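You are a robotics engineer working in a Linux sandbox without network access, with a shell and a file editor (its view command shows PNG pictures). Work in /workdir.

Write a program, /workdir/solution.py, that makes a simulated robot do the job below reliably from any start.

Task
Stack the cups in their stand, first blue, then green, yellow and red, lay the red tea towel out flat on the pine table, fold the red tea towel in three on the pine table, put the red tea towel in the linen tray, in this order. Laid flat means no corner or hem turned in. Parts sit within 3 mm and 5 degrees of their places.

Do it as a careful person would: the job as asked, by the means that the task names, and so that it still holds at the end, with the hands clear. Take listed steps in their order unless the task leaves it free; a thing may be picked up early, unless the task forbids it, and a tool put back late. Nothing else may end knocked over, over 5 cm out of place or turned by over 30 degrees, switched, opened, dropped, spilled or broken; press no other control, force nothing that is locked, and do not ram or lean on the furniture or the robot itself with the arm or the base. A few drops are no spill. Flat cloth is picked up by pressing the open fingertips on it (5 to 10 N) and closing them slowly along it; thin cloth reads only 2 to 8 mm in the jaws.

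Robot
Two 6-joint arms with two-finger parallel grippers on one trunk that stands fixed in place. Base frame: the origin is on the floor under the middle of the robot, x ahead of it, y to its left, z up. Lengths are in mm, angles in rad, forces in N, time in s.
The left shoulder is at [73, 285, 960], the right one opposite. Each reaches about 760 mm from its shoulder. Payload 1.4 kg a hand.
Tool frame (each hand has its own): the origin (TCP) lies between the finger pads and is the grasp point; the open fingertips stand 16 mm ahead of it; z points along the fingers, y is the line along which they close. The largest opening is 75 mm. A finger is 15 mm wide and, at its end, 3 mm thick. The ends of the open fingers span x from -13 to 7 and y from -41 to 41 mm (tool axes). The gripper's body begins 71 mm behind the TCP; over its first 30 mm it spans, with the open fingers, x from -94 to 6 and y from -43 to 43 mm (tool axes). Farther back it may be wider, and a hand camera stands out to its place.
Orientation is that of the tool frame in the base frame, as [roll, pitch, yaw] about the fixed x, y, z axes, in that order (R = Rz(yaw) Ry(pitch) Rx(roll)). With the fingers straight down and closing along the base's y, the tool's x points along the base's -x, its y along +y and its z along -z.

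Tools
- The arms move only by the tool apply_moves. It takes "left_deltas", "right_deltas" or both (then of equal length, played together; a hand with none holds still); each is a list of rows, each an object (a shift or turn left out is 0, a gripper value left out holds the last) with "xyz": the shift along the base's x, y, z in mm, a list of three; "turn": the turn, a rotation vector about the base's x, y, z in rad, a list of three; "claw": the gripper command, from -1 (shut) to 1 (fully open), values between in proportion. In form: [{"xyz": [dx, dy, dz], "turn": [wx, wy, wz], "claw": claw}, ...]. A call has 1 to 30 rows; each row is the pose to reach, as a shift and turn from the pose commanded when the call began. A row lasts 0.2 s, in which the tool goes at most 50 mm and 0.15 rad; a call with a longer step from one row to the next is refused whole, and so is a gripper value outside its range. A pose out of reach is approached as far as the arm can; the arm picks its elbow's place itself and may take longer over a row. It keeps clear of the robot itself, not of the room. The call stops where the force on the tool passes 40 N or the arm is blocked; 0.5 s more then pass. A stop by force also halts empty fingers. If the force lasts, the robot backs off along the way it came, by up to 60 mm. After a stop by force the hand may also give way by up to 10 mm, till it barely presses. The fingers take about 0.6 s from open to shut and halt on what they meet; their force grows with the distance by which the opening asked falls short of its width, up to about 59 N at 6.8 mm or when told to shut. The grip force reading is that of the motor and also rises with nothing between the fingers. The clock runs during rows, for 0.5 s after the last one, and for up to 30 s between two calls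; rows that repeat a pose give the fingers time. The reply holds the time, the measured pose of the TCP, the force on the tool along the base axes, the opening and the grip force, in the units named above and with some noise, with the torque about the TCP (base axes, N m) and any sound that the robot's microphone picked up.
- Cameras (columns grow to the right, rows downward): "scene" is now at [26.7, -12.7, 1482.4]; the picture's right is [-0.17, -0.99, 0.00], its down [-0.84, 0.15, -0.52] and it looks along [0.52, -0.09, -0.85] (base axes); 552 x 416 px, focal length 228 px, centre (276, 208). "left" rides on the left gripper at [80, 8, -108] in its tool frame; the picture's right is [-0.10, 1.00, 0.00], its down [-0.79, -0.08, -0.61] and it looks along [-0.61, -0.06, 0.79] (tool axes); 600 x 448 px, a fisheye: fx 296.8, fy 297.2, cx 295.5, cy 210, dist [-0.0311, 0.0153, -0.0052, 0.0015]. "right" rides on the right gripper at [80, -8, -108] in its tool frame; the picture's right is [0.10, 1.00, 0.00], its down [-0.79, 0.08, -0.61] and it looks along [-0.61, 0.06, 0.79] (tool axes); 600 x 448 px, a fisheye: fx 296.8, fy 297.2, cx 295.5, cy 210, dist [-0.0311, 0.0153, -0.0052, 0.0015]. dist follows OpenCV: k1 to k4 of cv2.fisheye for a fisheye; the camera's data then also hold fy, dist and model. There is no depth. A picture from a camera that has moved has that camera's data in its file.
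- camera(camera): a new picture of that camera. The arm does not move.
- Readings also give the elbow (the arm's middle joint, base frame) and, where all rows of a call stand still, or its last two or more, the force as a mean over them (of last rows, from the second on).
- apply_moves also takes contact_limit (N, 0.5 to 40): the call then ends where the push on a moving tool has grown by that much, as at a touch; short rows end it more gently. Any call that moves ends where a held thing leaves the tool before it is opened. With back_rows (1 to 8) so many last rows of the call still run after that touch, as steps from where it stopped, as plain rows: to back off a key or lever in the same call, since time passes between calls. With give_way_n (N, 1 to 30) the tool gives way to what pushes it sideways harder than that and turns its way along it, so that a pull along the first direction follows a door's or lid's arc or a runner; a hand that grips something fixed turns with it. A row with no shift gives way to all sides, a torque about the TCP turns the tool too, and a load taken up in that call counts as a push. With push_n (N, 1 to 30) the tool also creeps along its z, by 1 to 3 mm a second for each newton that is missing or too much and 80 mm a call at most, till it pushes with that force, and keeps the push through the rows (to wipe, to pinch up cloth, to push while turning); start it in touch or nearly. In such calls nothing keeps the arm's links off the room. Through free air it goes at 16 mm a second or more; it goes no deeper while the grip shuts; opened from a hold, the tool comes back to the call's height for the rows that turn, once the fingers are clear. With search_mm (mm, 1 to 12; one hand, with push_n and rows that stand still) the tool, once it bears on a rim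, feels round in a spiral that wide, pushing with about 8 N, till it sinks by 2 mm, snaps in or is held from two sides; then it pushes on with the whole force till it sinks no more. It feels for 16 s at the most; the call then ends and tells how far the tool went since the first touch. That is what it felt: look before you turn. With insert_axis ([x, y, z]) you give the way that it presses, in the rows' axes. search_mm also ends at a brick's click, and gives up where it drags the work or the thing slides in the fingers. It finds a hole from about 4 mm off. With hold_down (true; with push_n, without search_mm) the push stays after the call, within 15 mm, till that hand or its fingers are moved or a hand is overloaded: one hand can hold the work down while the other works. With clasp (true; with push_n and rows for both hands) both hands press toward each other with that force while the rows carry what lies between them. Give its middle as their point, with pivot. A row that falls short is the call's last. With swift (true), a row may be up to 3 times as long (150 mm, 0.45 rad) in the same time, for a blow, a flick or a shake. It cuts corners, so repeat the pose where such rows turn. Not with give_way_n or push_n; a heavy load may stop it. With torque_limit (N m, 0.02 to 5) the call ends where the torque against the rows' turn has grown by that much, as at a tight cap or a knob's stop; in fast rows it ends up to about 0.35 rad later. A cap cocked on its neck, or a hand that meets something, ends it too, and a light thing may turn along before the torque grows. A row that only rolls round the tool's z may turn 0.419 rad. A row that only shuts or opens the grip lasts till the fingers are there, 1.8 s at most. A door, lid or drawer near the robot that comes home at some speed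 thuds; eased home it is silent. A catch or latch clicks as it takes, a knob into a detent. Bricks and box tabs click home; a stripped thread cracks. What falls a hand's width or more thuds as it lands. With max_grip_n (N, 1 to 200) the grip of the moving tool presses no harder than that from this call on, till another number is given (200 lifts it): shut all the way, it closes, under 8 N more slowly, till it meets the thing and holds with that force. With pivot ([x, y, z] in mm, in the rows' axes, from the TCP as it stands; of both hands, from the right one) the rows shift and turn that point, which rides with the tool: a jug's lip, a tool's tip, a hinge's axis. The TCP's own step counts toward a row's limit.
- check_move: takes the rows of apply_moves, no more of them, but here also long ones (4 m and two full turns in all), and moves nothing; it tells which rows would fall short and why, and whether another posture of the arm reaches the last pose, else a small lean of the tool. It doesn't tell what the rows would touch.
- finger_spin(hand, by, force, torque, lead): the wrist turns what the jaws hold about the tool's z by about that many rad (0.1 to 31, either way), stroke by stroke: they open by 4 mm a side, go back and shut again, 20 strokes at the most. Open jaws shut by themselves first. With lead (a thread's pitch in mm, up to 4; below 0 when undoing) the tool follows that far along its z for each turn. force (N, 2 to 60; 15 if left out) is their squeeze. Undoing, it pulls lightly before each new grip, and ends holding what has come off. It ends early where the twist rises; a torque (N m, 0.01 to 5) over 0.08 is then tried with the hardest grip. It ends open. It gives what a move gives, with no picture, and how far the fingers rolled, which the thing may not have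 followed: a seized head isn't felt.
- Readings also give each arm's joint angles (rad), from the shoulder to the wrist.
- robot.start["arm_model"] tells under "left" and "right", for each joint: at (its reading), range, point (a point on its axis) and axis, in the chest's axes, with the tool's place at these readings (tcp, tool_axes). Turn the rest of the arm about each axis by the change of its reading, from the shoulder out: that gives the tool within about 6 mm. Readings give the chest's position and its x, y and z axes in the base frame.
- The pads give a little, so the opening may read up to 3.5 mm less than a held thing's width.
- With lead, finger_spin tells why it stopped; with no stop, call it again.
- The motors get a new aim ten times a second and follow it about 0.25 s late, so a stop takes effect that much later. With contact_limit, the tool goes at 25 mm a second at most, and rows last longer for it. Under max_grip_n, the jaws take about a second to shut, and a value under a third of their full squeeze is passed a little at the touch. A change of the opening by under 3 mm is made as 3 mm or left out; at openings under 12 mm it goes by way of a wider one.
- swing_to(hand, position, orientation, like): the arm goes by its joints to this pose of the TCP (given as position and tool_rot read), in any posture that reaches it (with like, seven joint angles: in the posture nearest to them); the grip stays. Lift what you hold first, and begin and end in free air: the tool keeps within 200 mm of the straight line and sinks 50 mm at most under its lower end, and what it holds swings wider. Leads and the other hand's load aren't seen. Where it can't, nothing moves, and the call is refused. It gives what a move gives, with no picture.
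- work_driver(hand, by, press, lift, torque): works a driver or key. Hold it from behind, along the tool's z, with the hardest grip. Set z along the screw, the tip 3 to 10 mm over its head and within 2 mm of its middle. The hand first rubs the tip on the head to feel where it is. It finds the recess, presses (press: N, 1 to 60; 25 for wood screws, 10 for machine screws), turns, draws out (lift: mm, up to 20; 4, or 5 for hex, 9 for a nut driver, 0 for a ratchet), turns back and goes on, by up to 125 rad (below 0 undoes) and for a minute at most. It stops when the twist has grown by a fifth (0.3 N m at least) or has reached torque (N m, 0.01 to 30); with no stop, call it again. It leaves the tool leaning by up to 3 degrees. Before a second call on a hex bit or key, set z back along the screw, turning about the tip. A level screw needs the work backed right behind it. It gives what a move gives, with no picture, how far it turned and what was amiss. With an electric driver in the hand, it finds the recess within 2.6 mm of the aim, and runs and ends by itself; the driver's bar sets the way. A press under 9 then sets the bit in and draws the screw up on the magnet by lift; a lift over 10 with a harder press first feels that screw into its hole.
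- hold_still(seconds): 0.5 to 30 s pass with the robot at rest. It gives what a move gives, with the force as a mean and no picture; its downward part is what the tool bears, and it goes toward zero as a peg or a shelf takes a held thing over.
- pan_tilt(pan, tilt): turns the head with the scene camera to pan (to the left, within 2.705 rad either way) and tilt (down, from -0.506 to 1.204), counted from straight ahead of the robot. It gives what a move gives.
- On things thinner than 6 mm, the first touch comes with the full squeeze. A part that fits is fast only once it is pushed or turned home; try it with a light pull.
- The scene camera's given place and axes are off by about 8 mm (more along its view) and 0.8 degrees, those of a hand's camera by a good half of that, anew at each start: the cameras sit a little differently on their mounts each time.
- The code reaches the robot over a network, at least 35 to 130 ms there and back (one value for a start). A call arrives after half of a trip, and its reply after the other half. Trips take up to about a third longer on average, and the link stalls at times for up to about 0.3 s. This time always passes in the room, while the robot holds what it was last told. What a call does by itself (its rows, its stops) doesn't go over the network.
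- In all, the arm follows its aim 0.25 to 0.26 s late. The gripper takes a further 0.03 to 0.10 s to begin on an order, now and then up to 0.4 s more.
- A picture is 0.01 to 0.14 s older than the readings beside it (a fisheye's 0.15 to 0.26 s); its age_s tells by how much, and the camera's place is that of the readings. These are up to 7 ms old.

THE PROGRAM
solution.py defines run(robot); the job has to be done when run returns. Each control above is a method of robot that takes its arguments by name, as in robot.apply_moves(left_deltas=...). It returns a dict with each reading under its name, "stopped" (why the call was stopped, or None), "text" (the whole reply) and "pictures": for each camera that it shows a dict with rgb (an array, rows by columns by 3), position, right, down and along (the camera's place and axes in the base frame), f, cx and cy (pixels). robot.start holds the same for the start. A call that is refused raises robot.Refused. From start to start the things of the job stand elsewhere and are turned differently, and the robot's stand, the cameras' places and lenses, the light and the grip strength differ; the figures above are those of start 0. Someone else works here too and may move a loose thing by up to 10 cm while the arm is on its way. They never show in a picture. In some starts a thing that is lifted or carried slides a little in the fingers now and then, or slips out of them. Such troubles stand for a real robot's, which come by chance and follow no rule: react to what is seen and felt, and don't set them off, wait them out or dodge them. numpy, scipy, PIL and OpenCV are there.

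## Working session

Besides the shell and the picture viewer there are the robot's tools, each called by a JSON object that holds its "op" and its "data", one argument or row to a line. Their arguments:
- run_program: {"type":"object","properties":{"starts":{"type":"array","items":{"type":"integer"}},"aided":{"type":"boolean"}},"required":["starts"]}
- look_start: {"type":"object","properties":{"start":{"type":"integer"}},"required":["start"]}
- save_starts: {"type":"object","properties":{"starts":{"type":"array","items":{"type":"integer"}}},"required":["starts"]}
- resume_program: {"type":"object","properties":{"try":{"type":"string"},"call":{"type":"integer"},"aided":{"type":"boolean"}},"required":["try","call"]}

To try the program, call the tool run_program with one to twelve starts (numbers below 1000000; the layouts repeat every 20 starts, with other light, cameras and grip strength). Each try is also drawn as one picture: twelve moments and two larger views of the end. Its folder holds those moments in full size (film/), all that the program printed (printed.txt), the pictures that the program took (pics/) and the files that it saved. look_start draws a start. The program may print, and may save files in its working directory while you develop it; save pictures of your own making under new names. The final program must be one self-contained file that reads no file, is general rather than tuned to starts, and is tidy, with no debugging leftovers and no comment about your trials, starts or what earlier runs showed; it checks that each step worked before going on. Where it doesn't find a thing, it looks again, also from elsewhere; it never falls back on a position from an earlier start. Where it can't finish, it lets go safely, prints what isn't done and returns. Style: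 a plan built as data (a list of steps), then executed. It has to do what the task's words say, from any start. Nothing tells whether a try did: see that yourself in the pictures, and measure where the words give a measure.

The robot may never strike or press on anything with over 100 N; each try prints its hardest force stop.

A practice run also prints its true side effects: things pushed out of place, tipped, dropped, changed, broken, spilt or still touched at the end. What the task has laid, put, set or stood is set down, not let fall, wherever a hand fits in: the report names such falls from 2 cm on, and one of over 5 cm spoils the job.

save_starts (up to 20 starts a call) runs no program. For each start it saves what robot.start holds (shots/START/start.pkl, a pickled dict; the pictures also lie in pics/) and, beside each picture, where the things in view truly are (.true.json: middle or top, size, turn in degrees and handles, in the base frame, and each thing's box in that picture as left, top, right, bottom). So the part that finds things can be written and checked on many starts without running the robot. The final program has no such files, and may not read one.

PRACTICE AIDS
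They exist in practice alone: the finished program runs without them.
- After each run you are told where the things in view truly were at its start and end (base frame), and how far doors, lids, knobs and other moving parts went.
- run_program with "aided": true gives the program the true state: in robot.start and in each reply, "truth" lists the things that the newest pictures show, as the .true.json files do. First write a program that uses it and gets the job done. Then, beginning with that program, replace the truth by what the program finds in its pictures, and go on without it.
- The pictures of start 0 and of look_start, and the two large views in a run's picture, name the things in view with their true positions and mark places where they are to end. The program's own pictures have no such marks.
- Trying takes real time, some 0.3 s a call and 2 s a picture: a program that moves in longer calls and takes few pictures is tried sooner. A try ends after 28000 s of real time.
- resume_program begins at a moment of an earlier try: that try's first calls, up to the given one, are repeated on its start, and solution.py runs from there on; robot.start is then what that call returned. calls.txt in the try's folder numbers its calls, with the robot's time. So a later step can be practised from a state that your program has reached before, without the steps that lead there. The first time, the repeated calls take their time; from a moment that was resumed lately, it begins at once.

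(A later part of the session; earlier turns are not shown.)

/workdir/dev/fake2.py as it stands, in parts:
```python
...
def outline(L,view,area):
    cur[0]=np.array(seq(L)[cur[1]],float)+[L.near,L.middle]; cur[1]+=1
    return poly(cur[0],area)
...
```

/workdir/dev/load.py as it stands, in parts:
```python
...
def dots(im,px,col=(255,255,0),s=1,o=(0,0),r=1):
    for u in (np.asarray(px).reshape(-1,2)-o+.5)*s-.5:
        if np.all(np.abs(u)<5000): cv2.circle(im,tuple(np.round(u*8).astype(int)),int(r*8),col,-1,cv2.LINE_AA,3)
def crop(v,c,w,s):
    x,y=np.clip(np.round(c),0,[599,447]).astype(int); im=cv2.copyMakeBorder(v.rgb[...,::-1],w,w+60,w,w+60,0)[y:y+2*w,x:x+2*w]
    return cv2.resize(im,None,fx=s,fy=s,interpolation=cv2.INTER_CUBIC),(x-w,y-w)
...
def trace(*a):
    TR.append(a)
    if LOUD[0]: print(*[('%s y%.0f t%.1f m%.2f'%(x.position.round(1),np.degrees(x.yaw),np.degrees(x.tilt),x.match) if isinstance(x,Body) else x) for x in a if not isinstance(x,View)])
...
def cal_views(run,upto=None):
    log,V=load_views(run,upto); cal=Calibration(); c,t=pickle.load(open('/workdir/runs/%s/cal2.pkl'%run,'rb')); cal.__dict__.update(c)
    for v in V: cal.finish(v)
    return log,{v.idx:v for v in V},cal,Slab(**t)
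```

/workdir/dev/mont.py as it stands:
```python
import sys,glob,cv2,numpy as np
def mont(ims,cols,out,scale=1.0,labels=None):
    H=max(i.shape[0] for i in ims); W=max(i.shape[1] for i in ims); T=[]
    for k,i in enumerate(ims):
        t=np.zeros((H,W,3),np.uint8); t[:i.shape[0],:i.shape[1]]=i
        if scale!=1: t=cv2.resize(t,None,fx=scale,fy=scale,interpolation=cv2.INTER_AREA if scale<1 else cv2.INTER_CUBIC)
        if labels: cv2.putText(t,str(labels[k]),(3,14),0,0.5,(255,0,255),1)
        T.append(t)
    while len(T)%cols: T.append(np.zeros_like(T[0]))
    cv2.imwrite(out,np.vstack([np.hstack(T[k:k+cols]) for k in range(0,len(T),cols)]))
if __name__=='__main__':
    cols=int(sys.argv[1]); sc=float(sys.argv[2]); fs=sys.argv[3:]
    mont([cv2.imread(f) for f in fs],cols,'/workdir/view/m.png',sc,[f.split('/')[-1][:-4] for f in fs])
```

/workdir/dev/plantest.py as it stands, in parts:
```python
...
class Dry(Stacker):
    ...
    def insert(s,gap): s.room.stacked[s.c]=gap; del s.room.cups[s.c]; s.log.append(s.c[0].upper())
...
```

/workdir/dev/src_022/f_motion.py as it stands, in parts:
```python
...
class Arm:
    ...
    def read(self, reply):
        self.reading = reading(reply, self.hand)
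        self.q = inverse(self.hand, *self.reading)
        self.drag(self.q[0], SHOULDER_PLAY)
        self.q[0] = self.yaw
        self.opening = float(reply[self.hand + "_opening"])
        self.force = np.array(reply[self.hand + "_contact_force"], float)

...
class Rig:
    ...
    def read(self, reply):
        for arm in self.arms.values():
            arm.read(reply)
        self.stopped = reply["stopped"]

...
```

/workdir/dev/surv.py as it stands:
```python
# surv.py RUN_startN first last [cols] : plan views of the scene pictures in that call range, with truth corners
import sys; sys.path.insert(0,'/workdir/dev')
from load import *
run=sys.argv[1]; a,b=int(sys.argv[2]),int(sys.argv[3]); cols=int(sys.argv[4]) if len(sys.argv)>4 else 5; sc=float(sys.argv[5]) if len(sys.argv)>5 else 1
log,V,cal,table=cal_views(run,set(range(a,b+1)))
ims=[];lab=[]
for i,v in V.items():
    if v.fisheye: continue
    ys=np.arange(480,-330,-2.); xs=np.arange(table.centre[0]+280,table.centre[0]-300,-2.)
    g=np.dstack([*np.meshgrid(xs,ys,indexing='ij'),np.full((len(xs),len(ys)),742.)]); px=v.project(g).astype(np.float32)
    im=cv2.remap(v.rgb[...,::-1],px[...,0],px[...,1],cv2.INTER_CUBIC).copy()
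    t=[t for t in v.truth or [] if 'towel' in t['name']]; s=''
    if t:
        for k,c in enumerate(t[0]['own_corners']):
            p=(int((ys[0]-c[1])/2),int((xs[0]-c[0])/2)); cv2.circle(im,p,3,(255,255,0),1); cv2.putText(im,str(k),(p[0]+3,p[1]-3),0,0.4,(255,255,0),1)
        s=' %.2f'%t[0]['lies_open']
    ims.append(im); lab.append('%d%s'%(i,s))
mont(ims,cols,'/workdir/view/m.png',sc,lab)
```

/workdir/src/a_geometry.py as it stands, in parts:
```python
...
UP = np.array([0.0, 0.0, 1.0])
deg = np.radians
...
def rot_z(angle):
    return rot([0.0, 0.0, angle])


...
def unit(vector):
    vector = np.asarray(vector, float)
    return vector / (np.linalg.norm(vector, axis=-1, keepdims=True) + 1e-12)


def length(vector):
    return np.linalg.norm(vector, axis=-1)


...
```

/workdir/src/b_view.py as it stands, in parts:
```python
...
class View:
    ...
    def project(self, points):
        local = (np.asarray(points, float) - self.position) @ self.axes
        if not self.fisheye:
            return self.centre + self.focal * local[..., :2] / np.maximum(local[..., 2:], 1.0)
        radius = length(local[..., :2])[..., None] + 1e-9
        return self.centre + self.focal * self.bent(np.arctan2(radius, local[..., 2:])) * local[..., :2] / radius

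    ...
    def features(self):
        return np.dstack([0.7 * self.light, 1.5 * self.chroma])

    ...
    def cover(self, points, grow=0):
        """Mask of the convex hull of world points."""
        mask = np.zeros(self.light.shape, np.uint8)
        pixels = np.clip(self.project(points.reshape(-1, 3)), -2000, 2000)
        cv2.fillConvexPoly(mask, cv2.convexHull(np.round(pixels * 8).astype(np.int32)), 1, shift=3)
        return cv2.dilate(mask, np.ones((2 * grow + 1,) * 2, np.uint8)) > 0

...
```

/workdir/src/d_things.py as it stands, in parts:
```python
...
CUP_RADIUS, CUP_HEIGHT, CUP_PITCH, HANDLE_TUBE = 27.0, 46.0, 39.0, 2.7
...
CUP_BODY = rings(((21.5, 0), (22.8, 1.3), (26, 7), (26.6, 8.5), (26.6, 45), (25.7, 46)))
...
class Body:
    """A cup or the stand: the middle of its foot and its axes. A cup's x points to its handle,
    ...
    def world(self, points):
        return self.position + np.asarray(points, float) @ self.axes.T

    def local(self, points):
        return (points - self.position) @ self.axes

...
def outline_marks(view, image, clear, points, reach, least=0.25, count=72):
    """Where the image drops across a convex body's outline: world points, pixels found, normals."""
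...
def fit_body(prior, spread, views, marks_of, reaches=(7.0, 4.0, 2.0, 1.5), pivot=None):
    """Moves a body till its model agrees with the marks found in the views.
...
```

View /workdir/view/m.png

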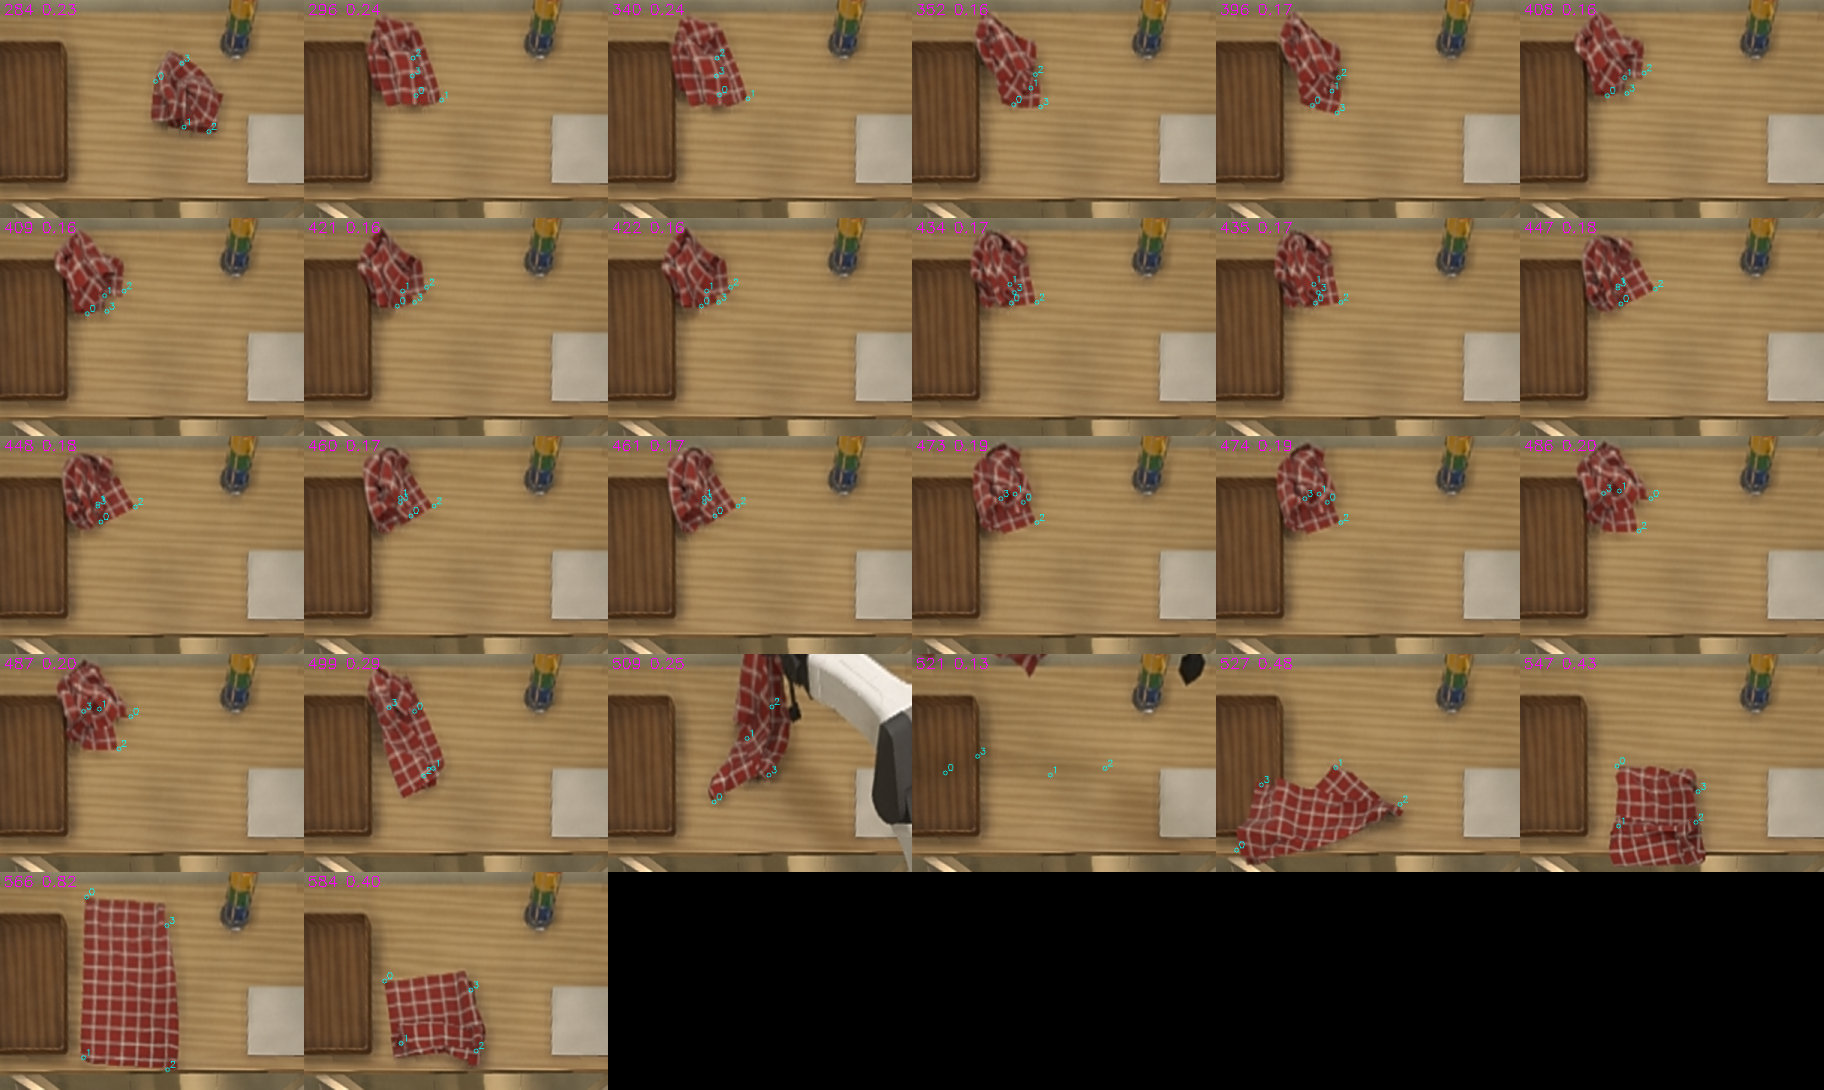

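```bash
cd /workdir; python3 dev/surv.py 031_start105 245 402 6 0.75; cp view/m.png view/a.png;  python3 dev/surv.py 031_start106 193 352 6 0.75; cp view/m.png view/b.png; python3 -c "
import cv2,numpy as np
cv2.imwrite('view/m.png',np.vstack([cv2.imread('view/a.png'),cv2.imread('view/b.png')]))"; for s in 100 105 106 116; do grep -E "SURVEY|far|TRAY" runs/031_start$s/trace.txt | tail -7 | cut -c1-200; echo; done
```

```text
235 450s SURVEY 0.96 [447.5 300.6] 15.4 147.76 lane -36.0 TRUE 1.00 top 751 [[293,-204,741],[737,-201,743],[730,84,741],[296,86,749]] sides [444 285 434 290]
248 472s far TRUE 0.46 top 916 [[276,-212,776],[479,-211,743],[475,74,741],[270,66,773]] sides [206 285 208 278]
255 488s SURVEY 0.35 [166.4 305.9] 151.14 7.69 lane -36.0 TRUE 0.37 top 759 [[337,-221,743],[496,-214,743],[486,74,741],[330,66,753]] sides [159 288 157 287]
256 488s SURVEY 0.35 [166.4 306.3] 151.08 7.74 lane -36.0 TRUE 0.37 top 759 [[337,-221,743],[496,-214,743],[486,74,741],[330,66,753]] sides [159 288 157 287]
256 488s TRAY 373.95 [166.4 306.3] [ -73.2 -322. ]
274 530s SURVEY 0.36 [317.9 165.9] 110.12 82.98 lane -40.0 TRUE 0.35 top 774 [[620,173,760],[618,318,748],[336,315,747],[330,166,757]] sides [146 282 149 290]
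274 530s TRAY -12.86 [165.9 317.9] [ 1.3 -5.9]

362 695s SURVEY 0.96 [449.1 296.5] 13.78 148.54 lane 12.0 TRUE 1.00 top 752 [[682,149,745],[240,142,749],[241,-149,741],[674,-130,752]] sides [442 291 434 279]
375 716s far TRUE 0.46 top 914 [[467,144,745],[259,131,773],[260,-149,776],[462,-133,752]] sides [210 280 204 277]
382 732s SURVEY 0.34 [162.8 304.1] 151.19 11.42 lane 12.0 TRUE 0.37 top 755 [[483,140,745],[327,141,752],[316,-147,742],[464,-137,752]] sides [156 288 149 278]
383 732s SURVEY 0.34 [163.1 304.1] 150.48 11.72 lane 12.0 TRUE 0.37 top 755 [[483,140,745],[327,141,752],[316,-147,742],[464,-137,752]] sides [156 288 149 278]
383 732s TRAY 345.78 [163.1 304.1] [ -34.5 -296.7]
401 774s SURVEY 0.34 [318.  163.2] 119.63 83.02 lane 12.0 TRUE 0.33 top 773 [[302,367,754],[284,221,757],[571,232,762],[550,350,749]] sides [147 287 121 249]
401 774s TRAY -14.81 [163.2 318. ] [-2.1  0.9]

313 609s SURVEY 0.96 [448.7 298. ] 15.8 148.37 lane 24.0 TRUE 1.00 top 757 [[295,-125,757],[727,-136,749],[747,140,741],[306,161,743]] sides [432 277 442 287]
326 635s far TRUE 0.45 top 918 [[260,-128,771],[457,-125,749],[470,148,741],[273,150,776]] sides [198 273 200 278]
333 651s SURVEY 0.34 [162.3 302. ] 150.04 9.51 lane 24.0 TRUE 0.37 top 764 [[329,-132,764],[473,-127,749],[477,149,741],[319,144,749]] sides [145 276 158 277]
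334 651s SURVEY 0.34 [162.4 302.4] 150.34 9.86 lane 24.0 TRUE 0.37 top 764 [[329,-132,764],[473,-127,749],[477,149,741],[319,144,749]] sides [145 276 158 277]
334 651s TRAY 391.29 [162.4 302.4] [ -83.1 -343.2]
351 691s SURVEY 0.34 [303.9 164.4] 115.49 81.54 lane 24.0 TRUE 0.33 top 771 [[613,279,771],[615,381,754],[339,411,747],[337,269,761]] sides [103 278 143 276]
351 691s TRAY -16.04 [164.4 303.9] [ 8.5 -5.8]

255 500s SURVEY 0.96 [448.9 297.4] 14.19 148.48 lane 64.0 TRUE 1.00 top 750 [[315,-96,748],[757,-59,741],[737,233,741],[293,194,742]] sides [444 293 446 291]
268 526s far TRUE 0.45 top 914 [[278,-100,772],[479,-80,741],[454,207,741],[261,184,771]] sides [204 288 197 285]
275 542s SURVEY 0.39 [189.6 298.4] 156.07 18.93 lane 64.0 TRUE 0.42 top 767 [[353,-85,747],[530,-69,741],[492,215,741],[307,189,741]] sides [178 287 187 278]
276 542s SURVEY 0.39 [189.6 298.8] 155.36 18.89 lane 64.0 TRUE 0.42 top 767 [[353,-85,747],[530,-69,741],[492,215,741],[307,189,741]] sides [178 287 187 278]
276 542s TRAY 343.5 [189.6 298.8] [ -63.2 -286.6]
293 583s SURVEY 0.4 [315.2 188. ] 125.69 81.6 lane 64.0 TRUE 0.39 top 768 [[635,258,759],[638,436,747],[407,434,748],[347,257,747]] sides [178 231 187 288]
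293 583s TRAY 4.32 [188.  315.2] [26.2  5.5]
```

View /workdir/view/m.png

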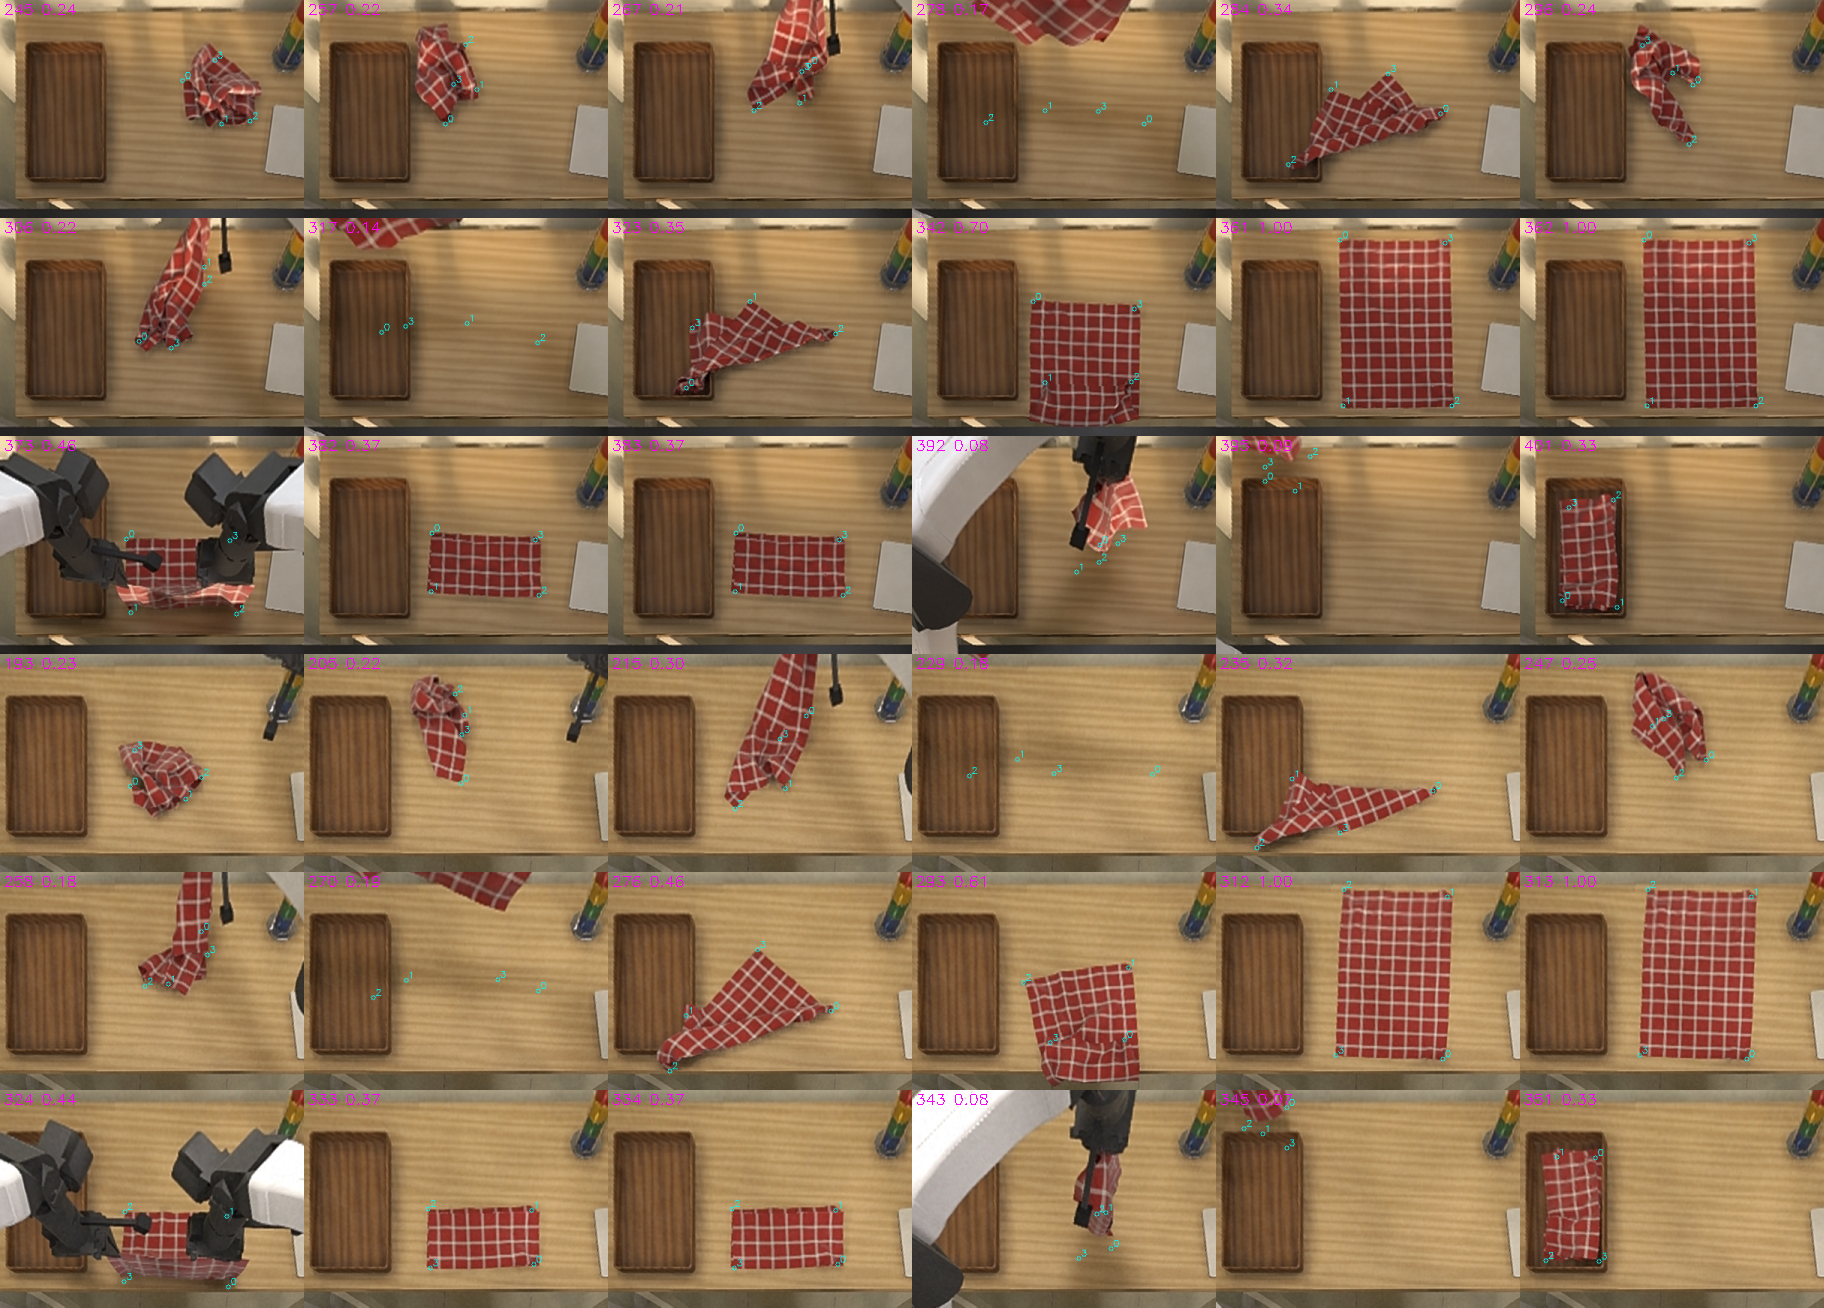

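```bash
cd /workdir; awk '$1>=92 && $1<=150' runs/031_start113/trace.txt | grep -v -E "fill|standspots|cup_at|stand_at|found (green|yellow|red)" | cut -c1-200; for s in 104 106 116 119; do grep -B3 "cup is not where" runs/031_start$s/trace.txt | cut -c1-200; grep -A12 "cup is not where" runs/031_start$s/trace.txt | grep found | cut -c1-100; done; cd runs/031_start113; python3 -c "
import cv2,numpy as np,glob
fs=sorted(glob.glob('t1[1-5]*_see.jpg')); print(fs)
cv2.imwrite('/workdir/view/m.png',np.hstack([cv2.resize(cv2.imread(f),None,fx=.6,fy=.6) for f in fs[:4]]))"
```

```text
92 151s SLIP the blue cup does not go into the stand
94 158s down 4.9 [ 7.8 -2.5  2.7]
116 183s found blue [ 482.5 -373.4  745. ] y-164 t1.7 m0.91 True
116 183s STOCK [ 617.3 -245.5  740. ] y65 t0.0 m0.00 []
117 183s ADVANCE blue 1 []
119 192s see blue [ 482.5 -373.4  745. ] y-164 t1.7 m0.91 [ 482.4 -368.7  747.4] y-164 t1.2 m0.94 True
121 195s see blue [ 482.8 -368.5  747.3] y-164 t0.0 m0.94 [ 483.  -369.8  748.7] y-164 t0.1 m0.28 True
121 195s SLIP the blue cup is not where it was
143 220s found blue [ 482.8 -372.7  744.8] y-164 t1.7 m0.89 True
143 220s STOCK [ 617.3 -245.5  740. ] y65 t0.0 m0.00 []
144 220s ADVANCE blue 1 []
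146 228s see blue [ 482.8 -372.7  744.8] y-164 t1.7 m0.89 [ 481.3 -369.   747.2] y-164 t1.2 m0.93 True
148 231s see blue [ 481.8 -368.8  747.2] y-164 t0.0 m0.93 [ 480.6 -366.6  748.7] y-164 t0.8 m0.13 True
148 231s SLIP the blue cup is not where it was
144 253s see green [ 529.1 -431.7  738.5] y154 t3.6 m0.89 [ 525.4 -427.5  744.9] y164 t2.3 m0.88 True
146 259s see green [ 526.3 -427.2  744.9] y164 t0.0 m0.88 [ 531.6 -428.1  741.3] y164 t1.9 m0.99 True
148 261s see green [ 532.3 -428.1  741.3] y164 t0.0 m0.99 [ 532.3 -428.1  741.3] y164 t0.0 m0.00 True
148 261s SLIP the green cup is not where it was
170 287s found green [ 562.  -495.6  739.2] y156 t4.4 m0.86 False
170 287s found yellow [ 488.8 -225.7  736.8] y-142 t4.2 m0.94 True
170 287s found red [ 353.4 -461.6  743.8] y-88 t2.3 m0.95 True
144 259s ADVANCE red 1 []
146 263s see red [ 387.7 -448.2  752.1] y-179 t0.0 m0.75 [ 387.3 -449.9  749.7] y-179 t1.5 m0.98 True
148 266s see red [ 387.9 -449.9  749.7] y-179 t0.0 m0.98 [ 387.7 -450.8  750.9] y-179 t0.2 m0.17 True
148 266s SLIP the red cup is not where it was
170 291s found red [ 387.7 -451.   745.8] y-180 t1.5 m0.93 True
65 120s ADVANCE green 2 []
67 126s see green [ 386.1 -188.3  742.4] y-136 t0.0 m0.82 [ 388.8 -189.1  739.3] y-136 t2.3 m0.97 True
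69 128s see green [ 389.6 -188.5  739.3] y-136 t0.0 m0.97 [ 388.3 -191.   741.4] y-136 t2.5 m0.44 True
69 128s SLIP the green cup is not where it was
91 154s found green [ 386.3 -190.7  738.1] y-138 t2.8 m0.90 True
91 154s found yellow [ 609.7 -334.3  738.2] y162 t3.4 m0.92 False
91 154s found red [ 319.3 -507.5  741.8] y-6 t9.9 m0.89 True
155 254s ADVANCE yellow 2 []
157 260s see yellow [ 435.8 -113.2  738.3] y-178 t3.9 m0.92 [ 439.1 -112.7  740.8] y-178 t2.5 m0.98 True
159 262s see yellow [ 440.1 -112.8  740.8] y-178 t0.0 m0.98 [ 441.2 -115.5  741.4] y-178 t0.4 m0.17 True
159 262s SLIP the yellow cup is not where it was
181 288s found yellow [ 435.1 -112.8  738.1] y-178 t3.9 m0.91 True
181 288s found red [ 332.7 -359.9  743.1] y116 t2.4 m0.69 True
['t119_see.jpg', 't121_see.jpg', 't146_see.jpg', 't148_see.jpg']
```

View /workdir/view/m.png

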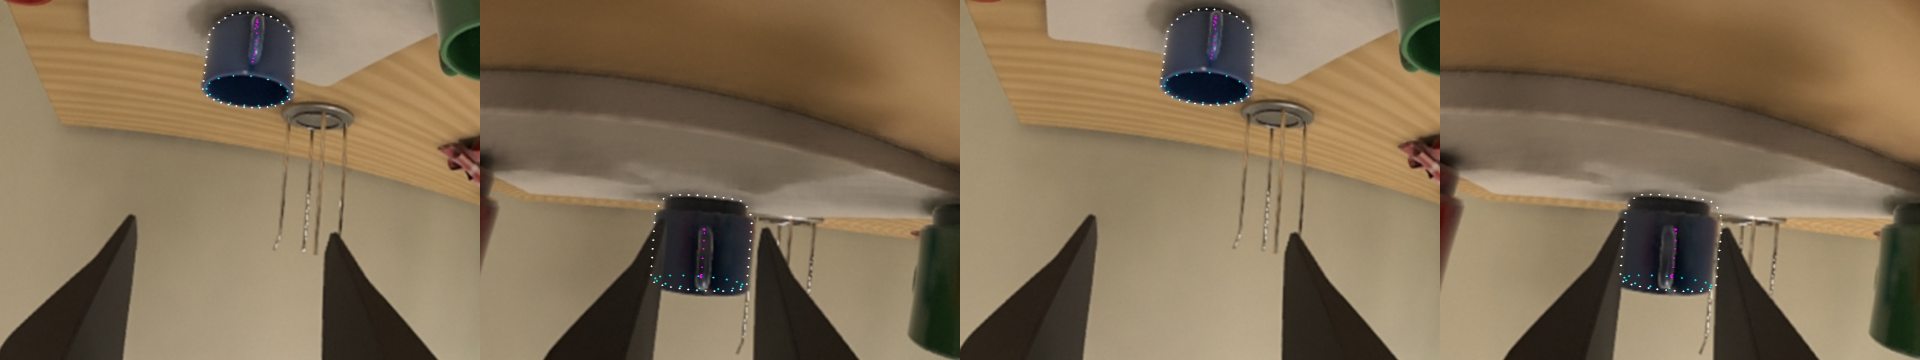

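```bash
cd /workdir; cp -r src src_bak_031; cat src/b_view.py; sed -n 1,60p src/c_calibration.py
```

```text
# ---------------------------------------------------------------- pictures

WOOD_CHROMA = np.array([0.215, 0.375])
FINGER_TIP = np.array([5.0, 39.3, 16.0])


def sample(image, pixels, outside=0.0):
    """Bilinear samples of an image at pixel positions of any shape."""
    flat = np.nan_to_num(np.asarray(pixels, np.float32), nan=-9.0).reshape(-1, 2)
    padded = np.resize(flat, (-(-len(flat) // 1024), 1024, 2))
    values = cv2.remap(image, np.clip(padded, -9, 3000), None, cv2.INTER_LINEAR,
                       borderValue=(outside,) * 4)
    return values.reshape(-1, *image.shape[2:])[:len(flat)].reshape(pixels.shape[:-1] + image.shape[2:])


def blur(image, sigma):
    return cv2.GaussianBlur(image, (0, 0), sigma)


def ramp(values, low, high):
    return np.clip((values - low) / (high - low), 0, 1).astype(np.float32)


class View:
    """One picture, with the pose of its camera in the world."""

    def __init__(self, name, picture, arm=None):
        self.name, self.picture = name, picture
        if arm:
            self.q, self.opening, self.tool, self.read_tool = arm.q, arm.opening, arm.pose, arm.reading
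        self.fisheye = picture.get("model") == "fisheye"
        self.focal = np.array([picture["f"], picture.get("fy", picture["f"])], float)
        self.centre = np.array([picture["cx"], picture["cy"]], float)
        u, _, vt = np.linalg.svd(np.array([picture[k] for k in ("right", "down", "along")], float).T)
        self.given = np.array(picture["position"], float), u @ vt
        self.position, self.axes = self.given
        self.rgb = np.asarray(picture["rgb"])
        logs = np.log(blur(self.rgb.astype(np.float32), 0.6) + 8)
        self.light = logs.mean(2)
        self.chroma = np.dstack([logs[..., 0] - logs[..., 1], logs[..., 1] - logs[..., 2]])
        self.derived = {}
        self.clear = self.lens()

    def lens(self):
        """1 where the lens shows anything."""
        rim = 1.045 * self.focal[0] if self.fisheye else np.inf
        return (length(self.pixel_grid() - self.centre) < rim).astype(np.float32)

    def pixel_grid(self):
        return np.dstack(np.meshgrid(*map(np.arange, self.light.shape[::-1]))).astype(np.float32)

    def bent(self, angle):
        square, k = angle * angle, self.picture["dist"]
        return angle * (1 + square * (k[0] + square * (k[1] + square * (k[2] + square * k[3]))))

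    def project(self, points):
        local = (np.asarray(points, float) - self.position) @ self.axes
        if not self.fisheye:
            return self.centre + self.focal * local[..., :2] / np.maximum(local[..., 2:], 1.0)
        radius = length(local[..., :2])[..., None] + 1e-9
        return self.centre + self.focal * self.bent(np.arctan2(radius, local[..., 2:])) * local[..., :2] / radius

    def own_rays(self, pixels):
        """Unit rays through pixels, in the camera's axes."""
        flat = (np.asarray(pixels, float) - self.centre) / self.focal
        depth = np.ones(flat.shape[:-1] + (1,))
        if self.fisheye:
            radius = length(flat)[..., None] + 1e-9
            angle = radius.copy()
            for _ in range(4):
                angle += radius - self.bent(angle)
            flat, depth = flat / radius * np.sin(angle), np.cos(angle)
        return unit(np.concatenate([flat, depth], -1))

    def rays(self, pixels):
        return self.own_rays(pixels) @ self.axes.T

    def on_plane(self, pixels, z):
        rays = self.rays(pixels)
        return self.position + rays * (z - self.position[2]) / np.minimum(rays[..., 2:], -1e-3)

    def look(self, image, points, outside=0.0):
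        return sample(image, self.project(points), outside)

    def sees(self, points):
        return self.look(self.clear, points) > 0.99

    def features(self):
        return np.dstack([0.7 * self.light, 1.5 * self.chroma])

    def normals(self, points, outward):
        """Pixels of outline points and the outline's unit normals there, pointing outward.

        outward holds two world vectors for each point: the tangent, and a way out of the shape."""
        pixels = self.project(points)
        tangent = unit(self.project(points + outward[:, 0]) - pixels)
        normal = np.c_[-tangent[:, 1], tangent[:, 0]]
        away = ((self.project(points + outward[:, 1]) - pixels) * normal).sum(1)
        return pixels, normal * np.where(away < 0, -1, 1)[:, None]

    def cover(self, points, grow=0):
        """Mask of the convex hull of world points."""
        mask = np.zeros(self.light.shape, np.uint8)
        pixels = np.clip(self.project(points.reshape(-1, 3)), -2000, 2000)
        cv2.fillConvexPoly(mask, cv2.convexHull(np.round(pixels * 8).astype(np.int32)), 1, shift=3)
        return cv2.dilate(mask, np.ones((2 * grow + 1,) * 2, np.uint8)) > 0

    def mask_gripper(self, position, axes):
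        """Marks the pixels that this camera's own hand covers."""
        self.clear = self.lens()
        for part in gripper_parts(self.opening)[:5]:
            self.clear[self.cover(position + lattice(part, 15.0) @ axes.T, 3)] = 0


def derived(make):
    """Lets a view keep the last two images that were made from it."""
    @wraps(make)
    def image(view, *options):
        if (make, options) not in view.derived:
            view.derived = dict([*view.derived.items(), ((make, options), make(view, *options).astype(np.float32))][-2:])
        return view.derived[make, options]
    return image


def box(xs, ys, zs):
    return np.array([[x, y, z] for x in xs for y in ys for z in zs], float)


def lattice(corners, step):
    """Points at most a step apart on all lines between the corners of a convex part."""
    lines = [np.linspace(a, b, int(length(a - b) / step) + 2) for a, b in combinations(corners, 2)]
    return np.vstack(lines)


def gripper_parts(opening):
    """Corners of the hand's convex parts in tool axes: fingers, palm, wrist, camera and its stalk."""
    tip = np.array([[7, 0, 16], [7, 3, 16], [-3, 0, 16], [-3, 3, 16], [8, 0, -8], [7, 9, -8], [-26, 0, -8], [-26, 6, -8]])
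    root = np.array([[8, 0, -8], [7, 9, -8], [-26, 0, -8], [-26, 6, -8], [9, 0, -66], [9, 27, -58], [8, 20, -36],
                     [-92, 0, -54], [-92, 24, -54]])
    fingers = [(part + [0, opening / 2, 0]) * [1, side, 1] for part in (tip, root) for side in (1, -1)]
    return fingers + [box((6, -94), (-45, 45), (-66, -88)), box((-14, -128), (-45, 45), (-140, -215)),
                      box((-14, -93), (-32, 32), (-85, -140)),
                      np.array([[x, y, z] for x, z in ((91, -107), (102, -123), (84, -140), (68, -119)) for y in (-22, 22)]),
                      box((-14, 75), (-12, 12), (-121, -129))]


def strongest_step(profiles, offsets, sharpness=0.3):
    """Where each sampled profile of edge strength peaks, and how strongly."""
    index = (profiles * np.exp(-sharpness * (offsets / offsets[-1]) ** 2)).argmax(1)
    inside = (index > 0) & (index < len(offsets) - 1)
    return offsets[index], profiles[np.arange(len(index)), index] * inside


def finger_tip_pixels(views):
    """Pixels of the open fingertips, from pictures with differing backgrounds; None if unclear."""
    view = views[0]
    light = np.max([np.log(blur(v.rgb.astype(np.float32), 0.7).max(2) + 8) for v in views], 0)
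    position, axes = view.tool
    shifts = np.dstack(np.meshgrid(*[np.arange(-14, 14.1, 0.5)] * 2)).reshape(-1, 1, 2)
    found = []
    for side in (1, -1):
        outline = np.array([[-9, -1.2, 0], [0, -1.2, 0], [0, 1.2, 0], [-2, 7.5, -17]]) * [1, side, 1]
        tip = FINGER_TIP * [1, side, 1]
        corners = view.project(position + (tip + outline) @ axes.T)
        points, normals = [], []
        for a, b, count in zip(corners, corners[1:], (10, 8, 10)):
            points += [a + (b - a) * t for t in np.linspace(0.15, 0.85, count)]
            normals += [unit([b[1] - a[1], a[0] - b[0]]) * side] * count
        points, normals = np.array(points) + shifts, 1.5 * np.array(normals)
        score = np.clip(sample(light, points + normals) - sample(light, points - normals), -0.2, 1.5).mean(1)
        if score.max() < 0.15:
            return None
        found.append(view.project(position + axes @ tip) + shifts[score.argmax(), 0])
    return np.array(found)


# ---------------------------------------------------------------- table and calibration

TABLE_Z, TABLE_HALF, TABLE_SLAB = 740.0, np.array([251.0, 513.0]), 16.0
WRIST_PLAY = np.array([0, 0, 0, 0, 0.007, 0])


@dataclass
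class Slab:
    """A rectangle lying level: the table, the draining board or the tray."""
    centre: np.ndarray
    yaw: float
    half: np.ndarray
    top: float

    def local(self, points):
        return ((np.asarray(points, float) - at_height(self.centre, 0)) @ rot_z(self.yaw))[..., :2]

    def world(self, points, z=None):
        points = np.asarray(points, float)
        flat = np.concatenate([points, np.zeros(points.shape[:-1] + (1,))], -1)
        return flat @ rot_z(self.yaw).T + at_height(self.centre, self.top if z is None else z)

    def outside(self, points):
        """Signed level distance of points from the rim; negative within it."""
        over = np.abs(self.local(points)) - self.half
        return length(np.maximum(over, 0)) + np.minimum(over.max(-1), 0)

    def rim(self, step, trim=10.0):
        """Local points along the four sides, and the outward direction at each."""
        points, outward = [], []
        for axis in (0, 1):
            along = np.arange(trim - self.half[1 - axis], self.half[1 - axis] - trim, step)
            for sign in (1, -1):
                normal = np.eye(2)[axis] * sign
                points.append(normal * self.half + along[:, None] * np.eye(2)[1 - axis])
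                outward.append(np.tile(normal, (len(along), 1)))
        return np.vstack(points), np.vstack(outward)

    def grid(self, step, inset=0.0):
        spans = [np.arange(inset - h, h - inset + 0.01, step) for h in self.half]
        return self.world(np.stack(np.meshgrid(*spans, indexing="ij"), -1))


def best_rectangle(view, image, centre, span, half, z, yaws, step=4.0):
    """The rectangle of the given size whose rim shows the strongest steps in the image."""
    size = np.round(np.asarray(half) / step).astype(int)
    best = (-np.inf, None)
    for yaw in yaws:
        area = Slab(centre, yaw, np.asarray(span, float), z)
        grid = area.grid(step)
        plan = view.look(image, grid)
        seen = ndimage.minimum_filter(view.look(view.clear, grid), 3)
        score = 0
        for axis in (0, 1):
            steps = np.minimum(length(np.gradient(plan, axis=axis)), 0.1) * seen
            lines = ndimage.uniform_filter1d(steps, 2 * size[1 - axis], 1 - axis, mode="constant")
            lines = ndimage.maximum_filter1d(lines, 3, axis) + lines
            score = score + np.roll(lines, size[axis], axis) + np.roll(lines, -size[axis], axis)
```

```bash
cd /workdir; cat > dev/sidetest.py <<'EOF'
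import sys,re; sys.path.insert(0,'/workdir/dev')
from load import *
import load
def wall_marks(view,cup0):
    image=view.features(); like=-length(image-np.median(image[view.cover(cup0.world(CUP_BODY))&(view.clear>0)],0)).astype(np.float32)
    return lambda view,cup,reach: outline_marks(view,like,view.clear,cup.world(CUP_BODY),reach,0.1,48)
ims=[];lab=[]
for run in sys.argv[1:]:
    L=open('/workdir/runs/%s/trace.txt'%run).read().splitlines(); items=[]
    for i,l in enumerate(L):
        m=re.match(r'(\d+) \d+s see (\w+) \[([^\]]*)\] y(\S+) t\S+ m\S+ \[([^\]]*)\] y\S+ t\S+ m(\S+)',l)
        if m: items.append((int(m[1]),m[2],np.array(m[3].split(),float),float(m[4]),np.array(m[5].split(),float),float(m[6]),' lower ' in L[i-1]))
    log,V,cal,table=cal_views(run,{it[0] for it in items})
    for n,colour,p,yaw,q,match,post in items:
        v=V[n]; prior=Body(p,rot_z(deg(yaw))); el=unit(v.position-prior.world(CUP_HEIGHT*UP))[2]
        if el>0.3: continue
        f=fit_body(prior,np.r_[4,4,3,.04,.04,1e-4],[v],wall_marks(v,prior),(5.0,3.0,2.0,1.5),CUP_HEIGHT*UP)
        print(run[-3:],n,colour,'post' if post else 'pre ','el %.2f old %.2f'%(el,match),prior.local(q).round(1),'new %.2f'%f.match,prior.local(f.position).round(1),'t%.1f'%np.degrees(f.tilt))
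        if f.match<0.62 and len(ims)<24:
            im,o=crop(v,v.project(prior.world(23*UP)),70,2); dots(im,outline(v,f.world(CUP_BODY),40)[1],(255,255,255),2,o); ims.append(im); lab.append('%s %d %.2f'%(run[-3:],n,f.match))
if ims: mont(ims,6,'/workdir/view/m.png',1,lab)
EOF
python3 dev/sidetest.py 031_start{104,106,113,116,119,111}
```

```text
Traceback (most recent call last):
  File "/workdir/dev/sidetest.py", line 15, in <module>
    v=V[n]; prior=Body(p,rot_z(deg(yaw))); el=unit(v.position-prior.world(CUP_HEIGHT*UP))[2]
      ~^^^
KeyError: 32
```

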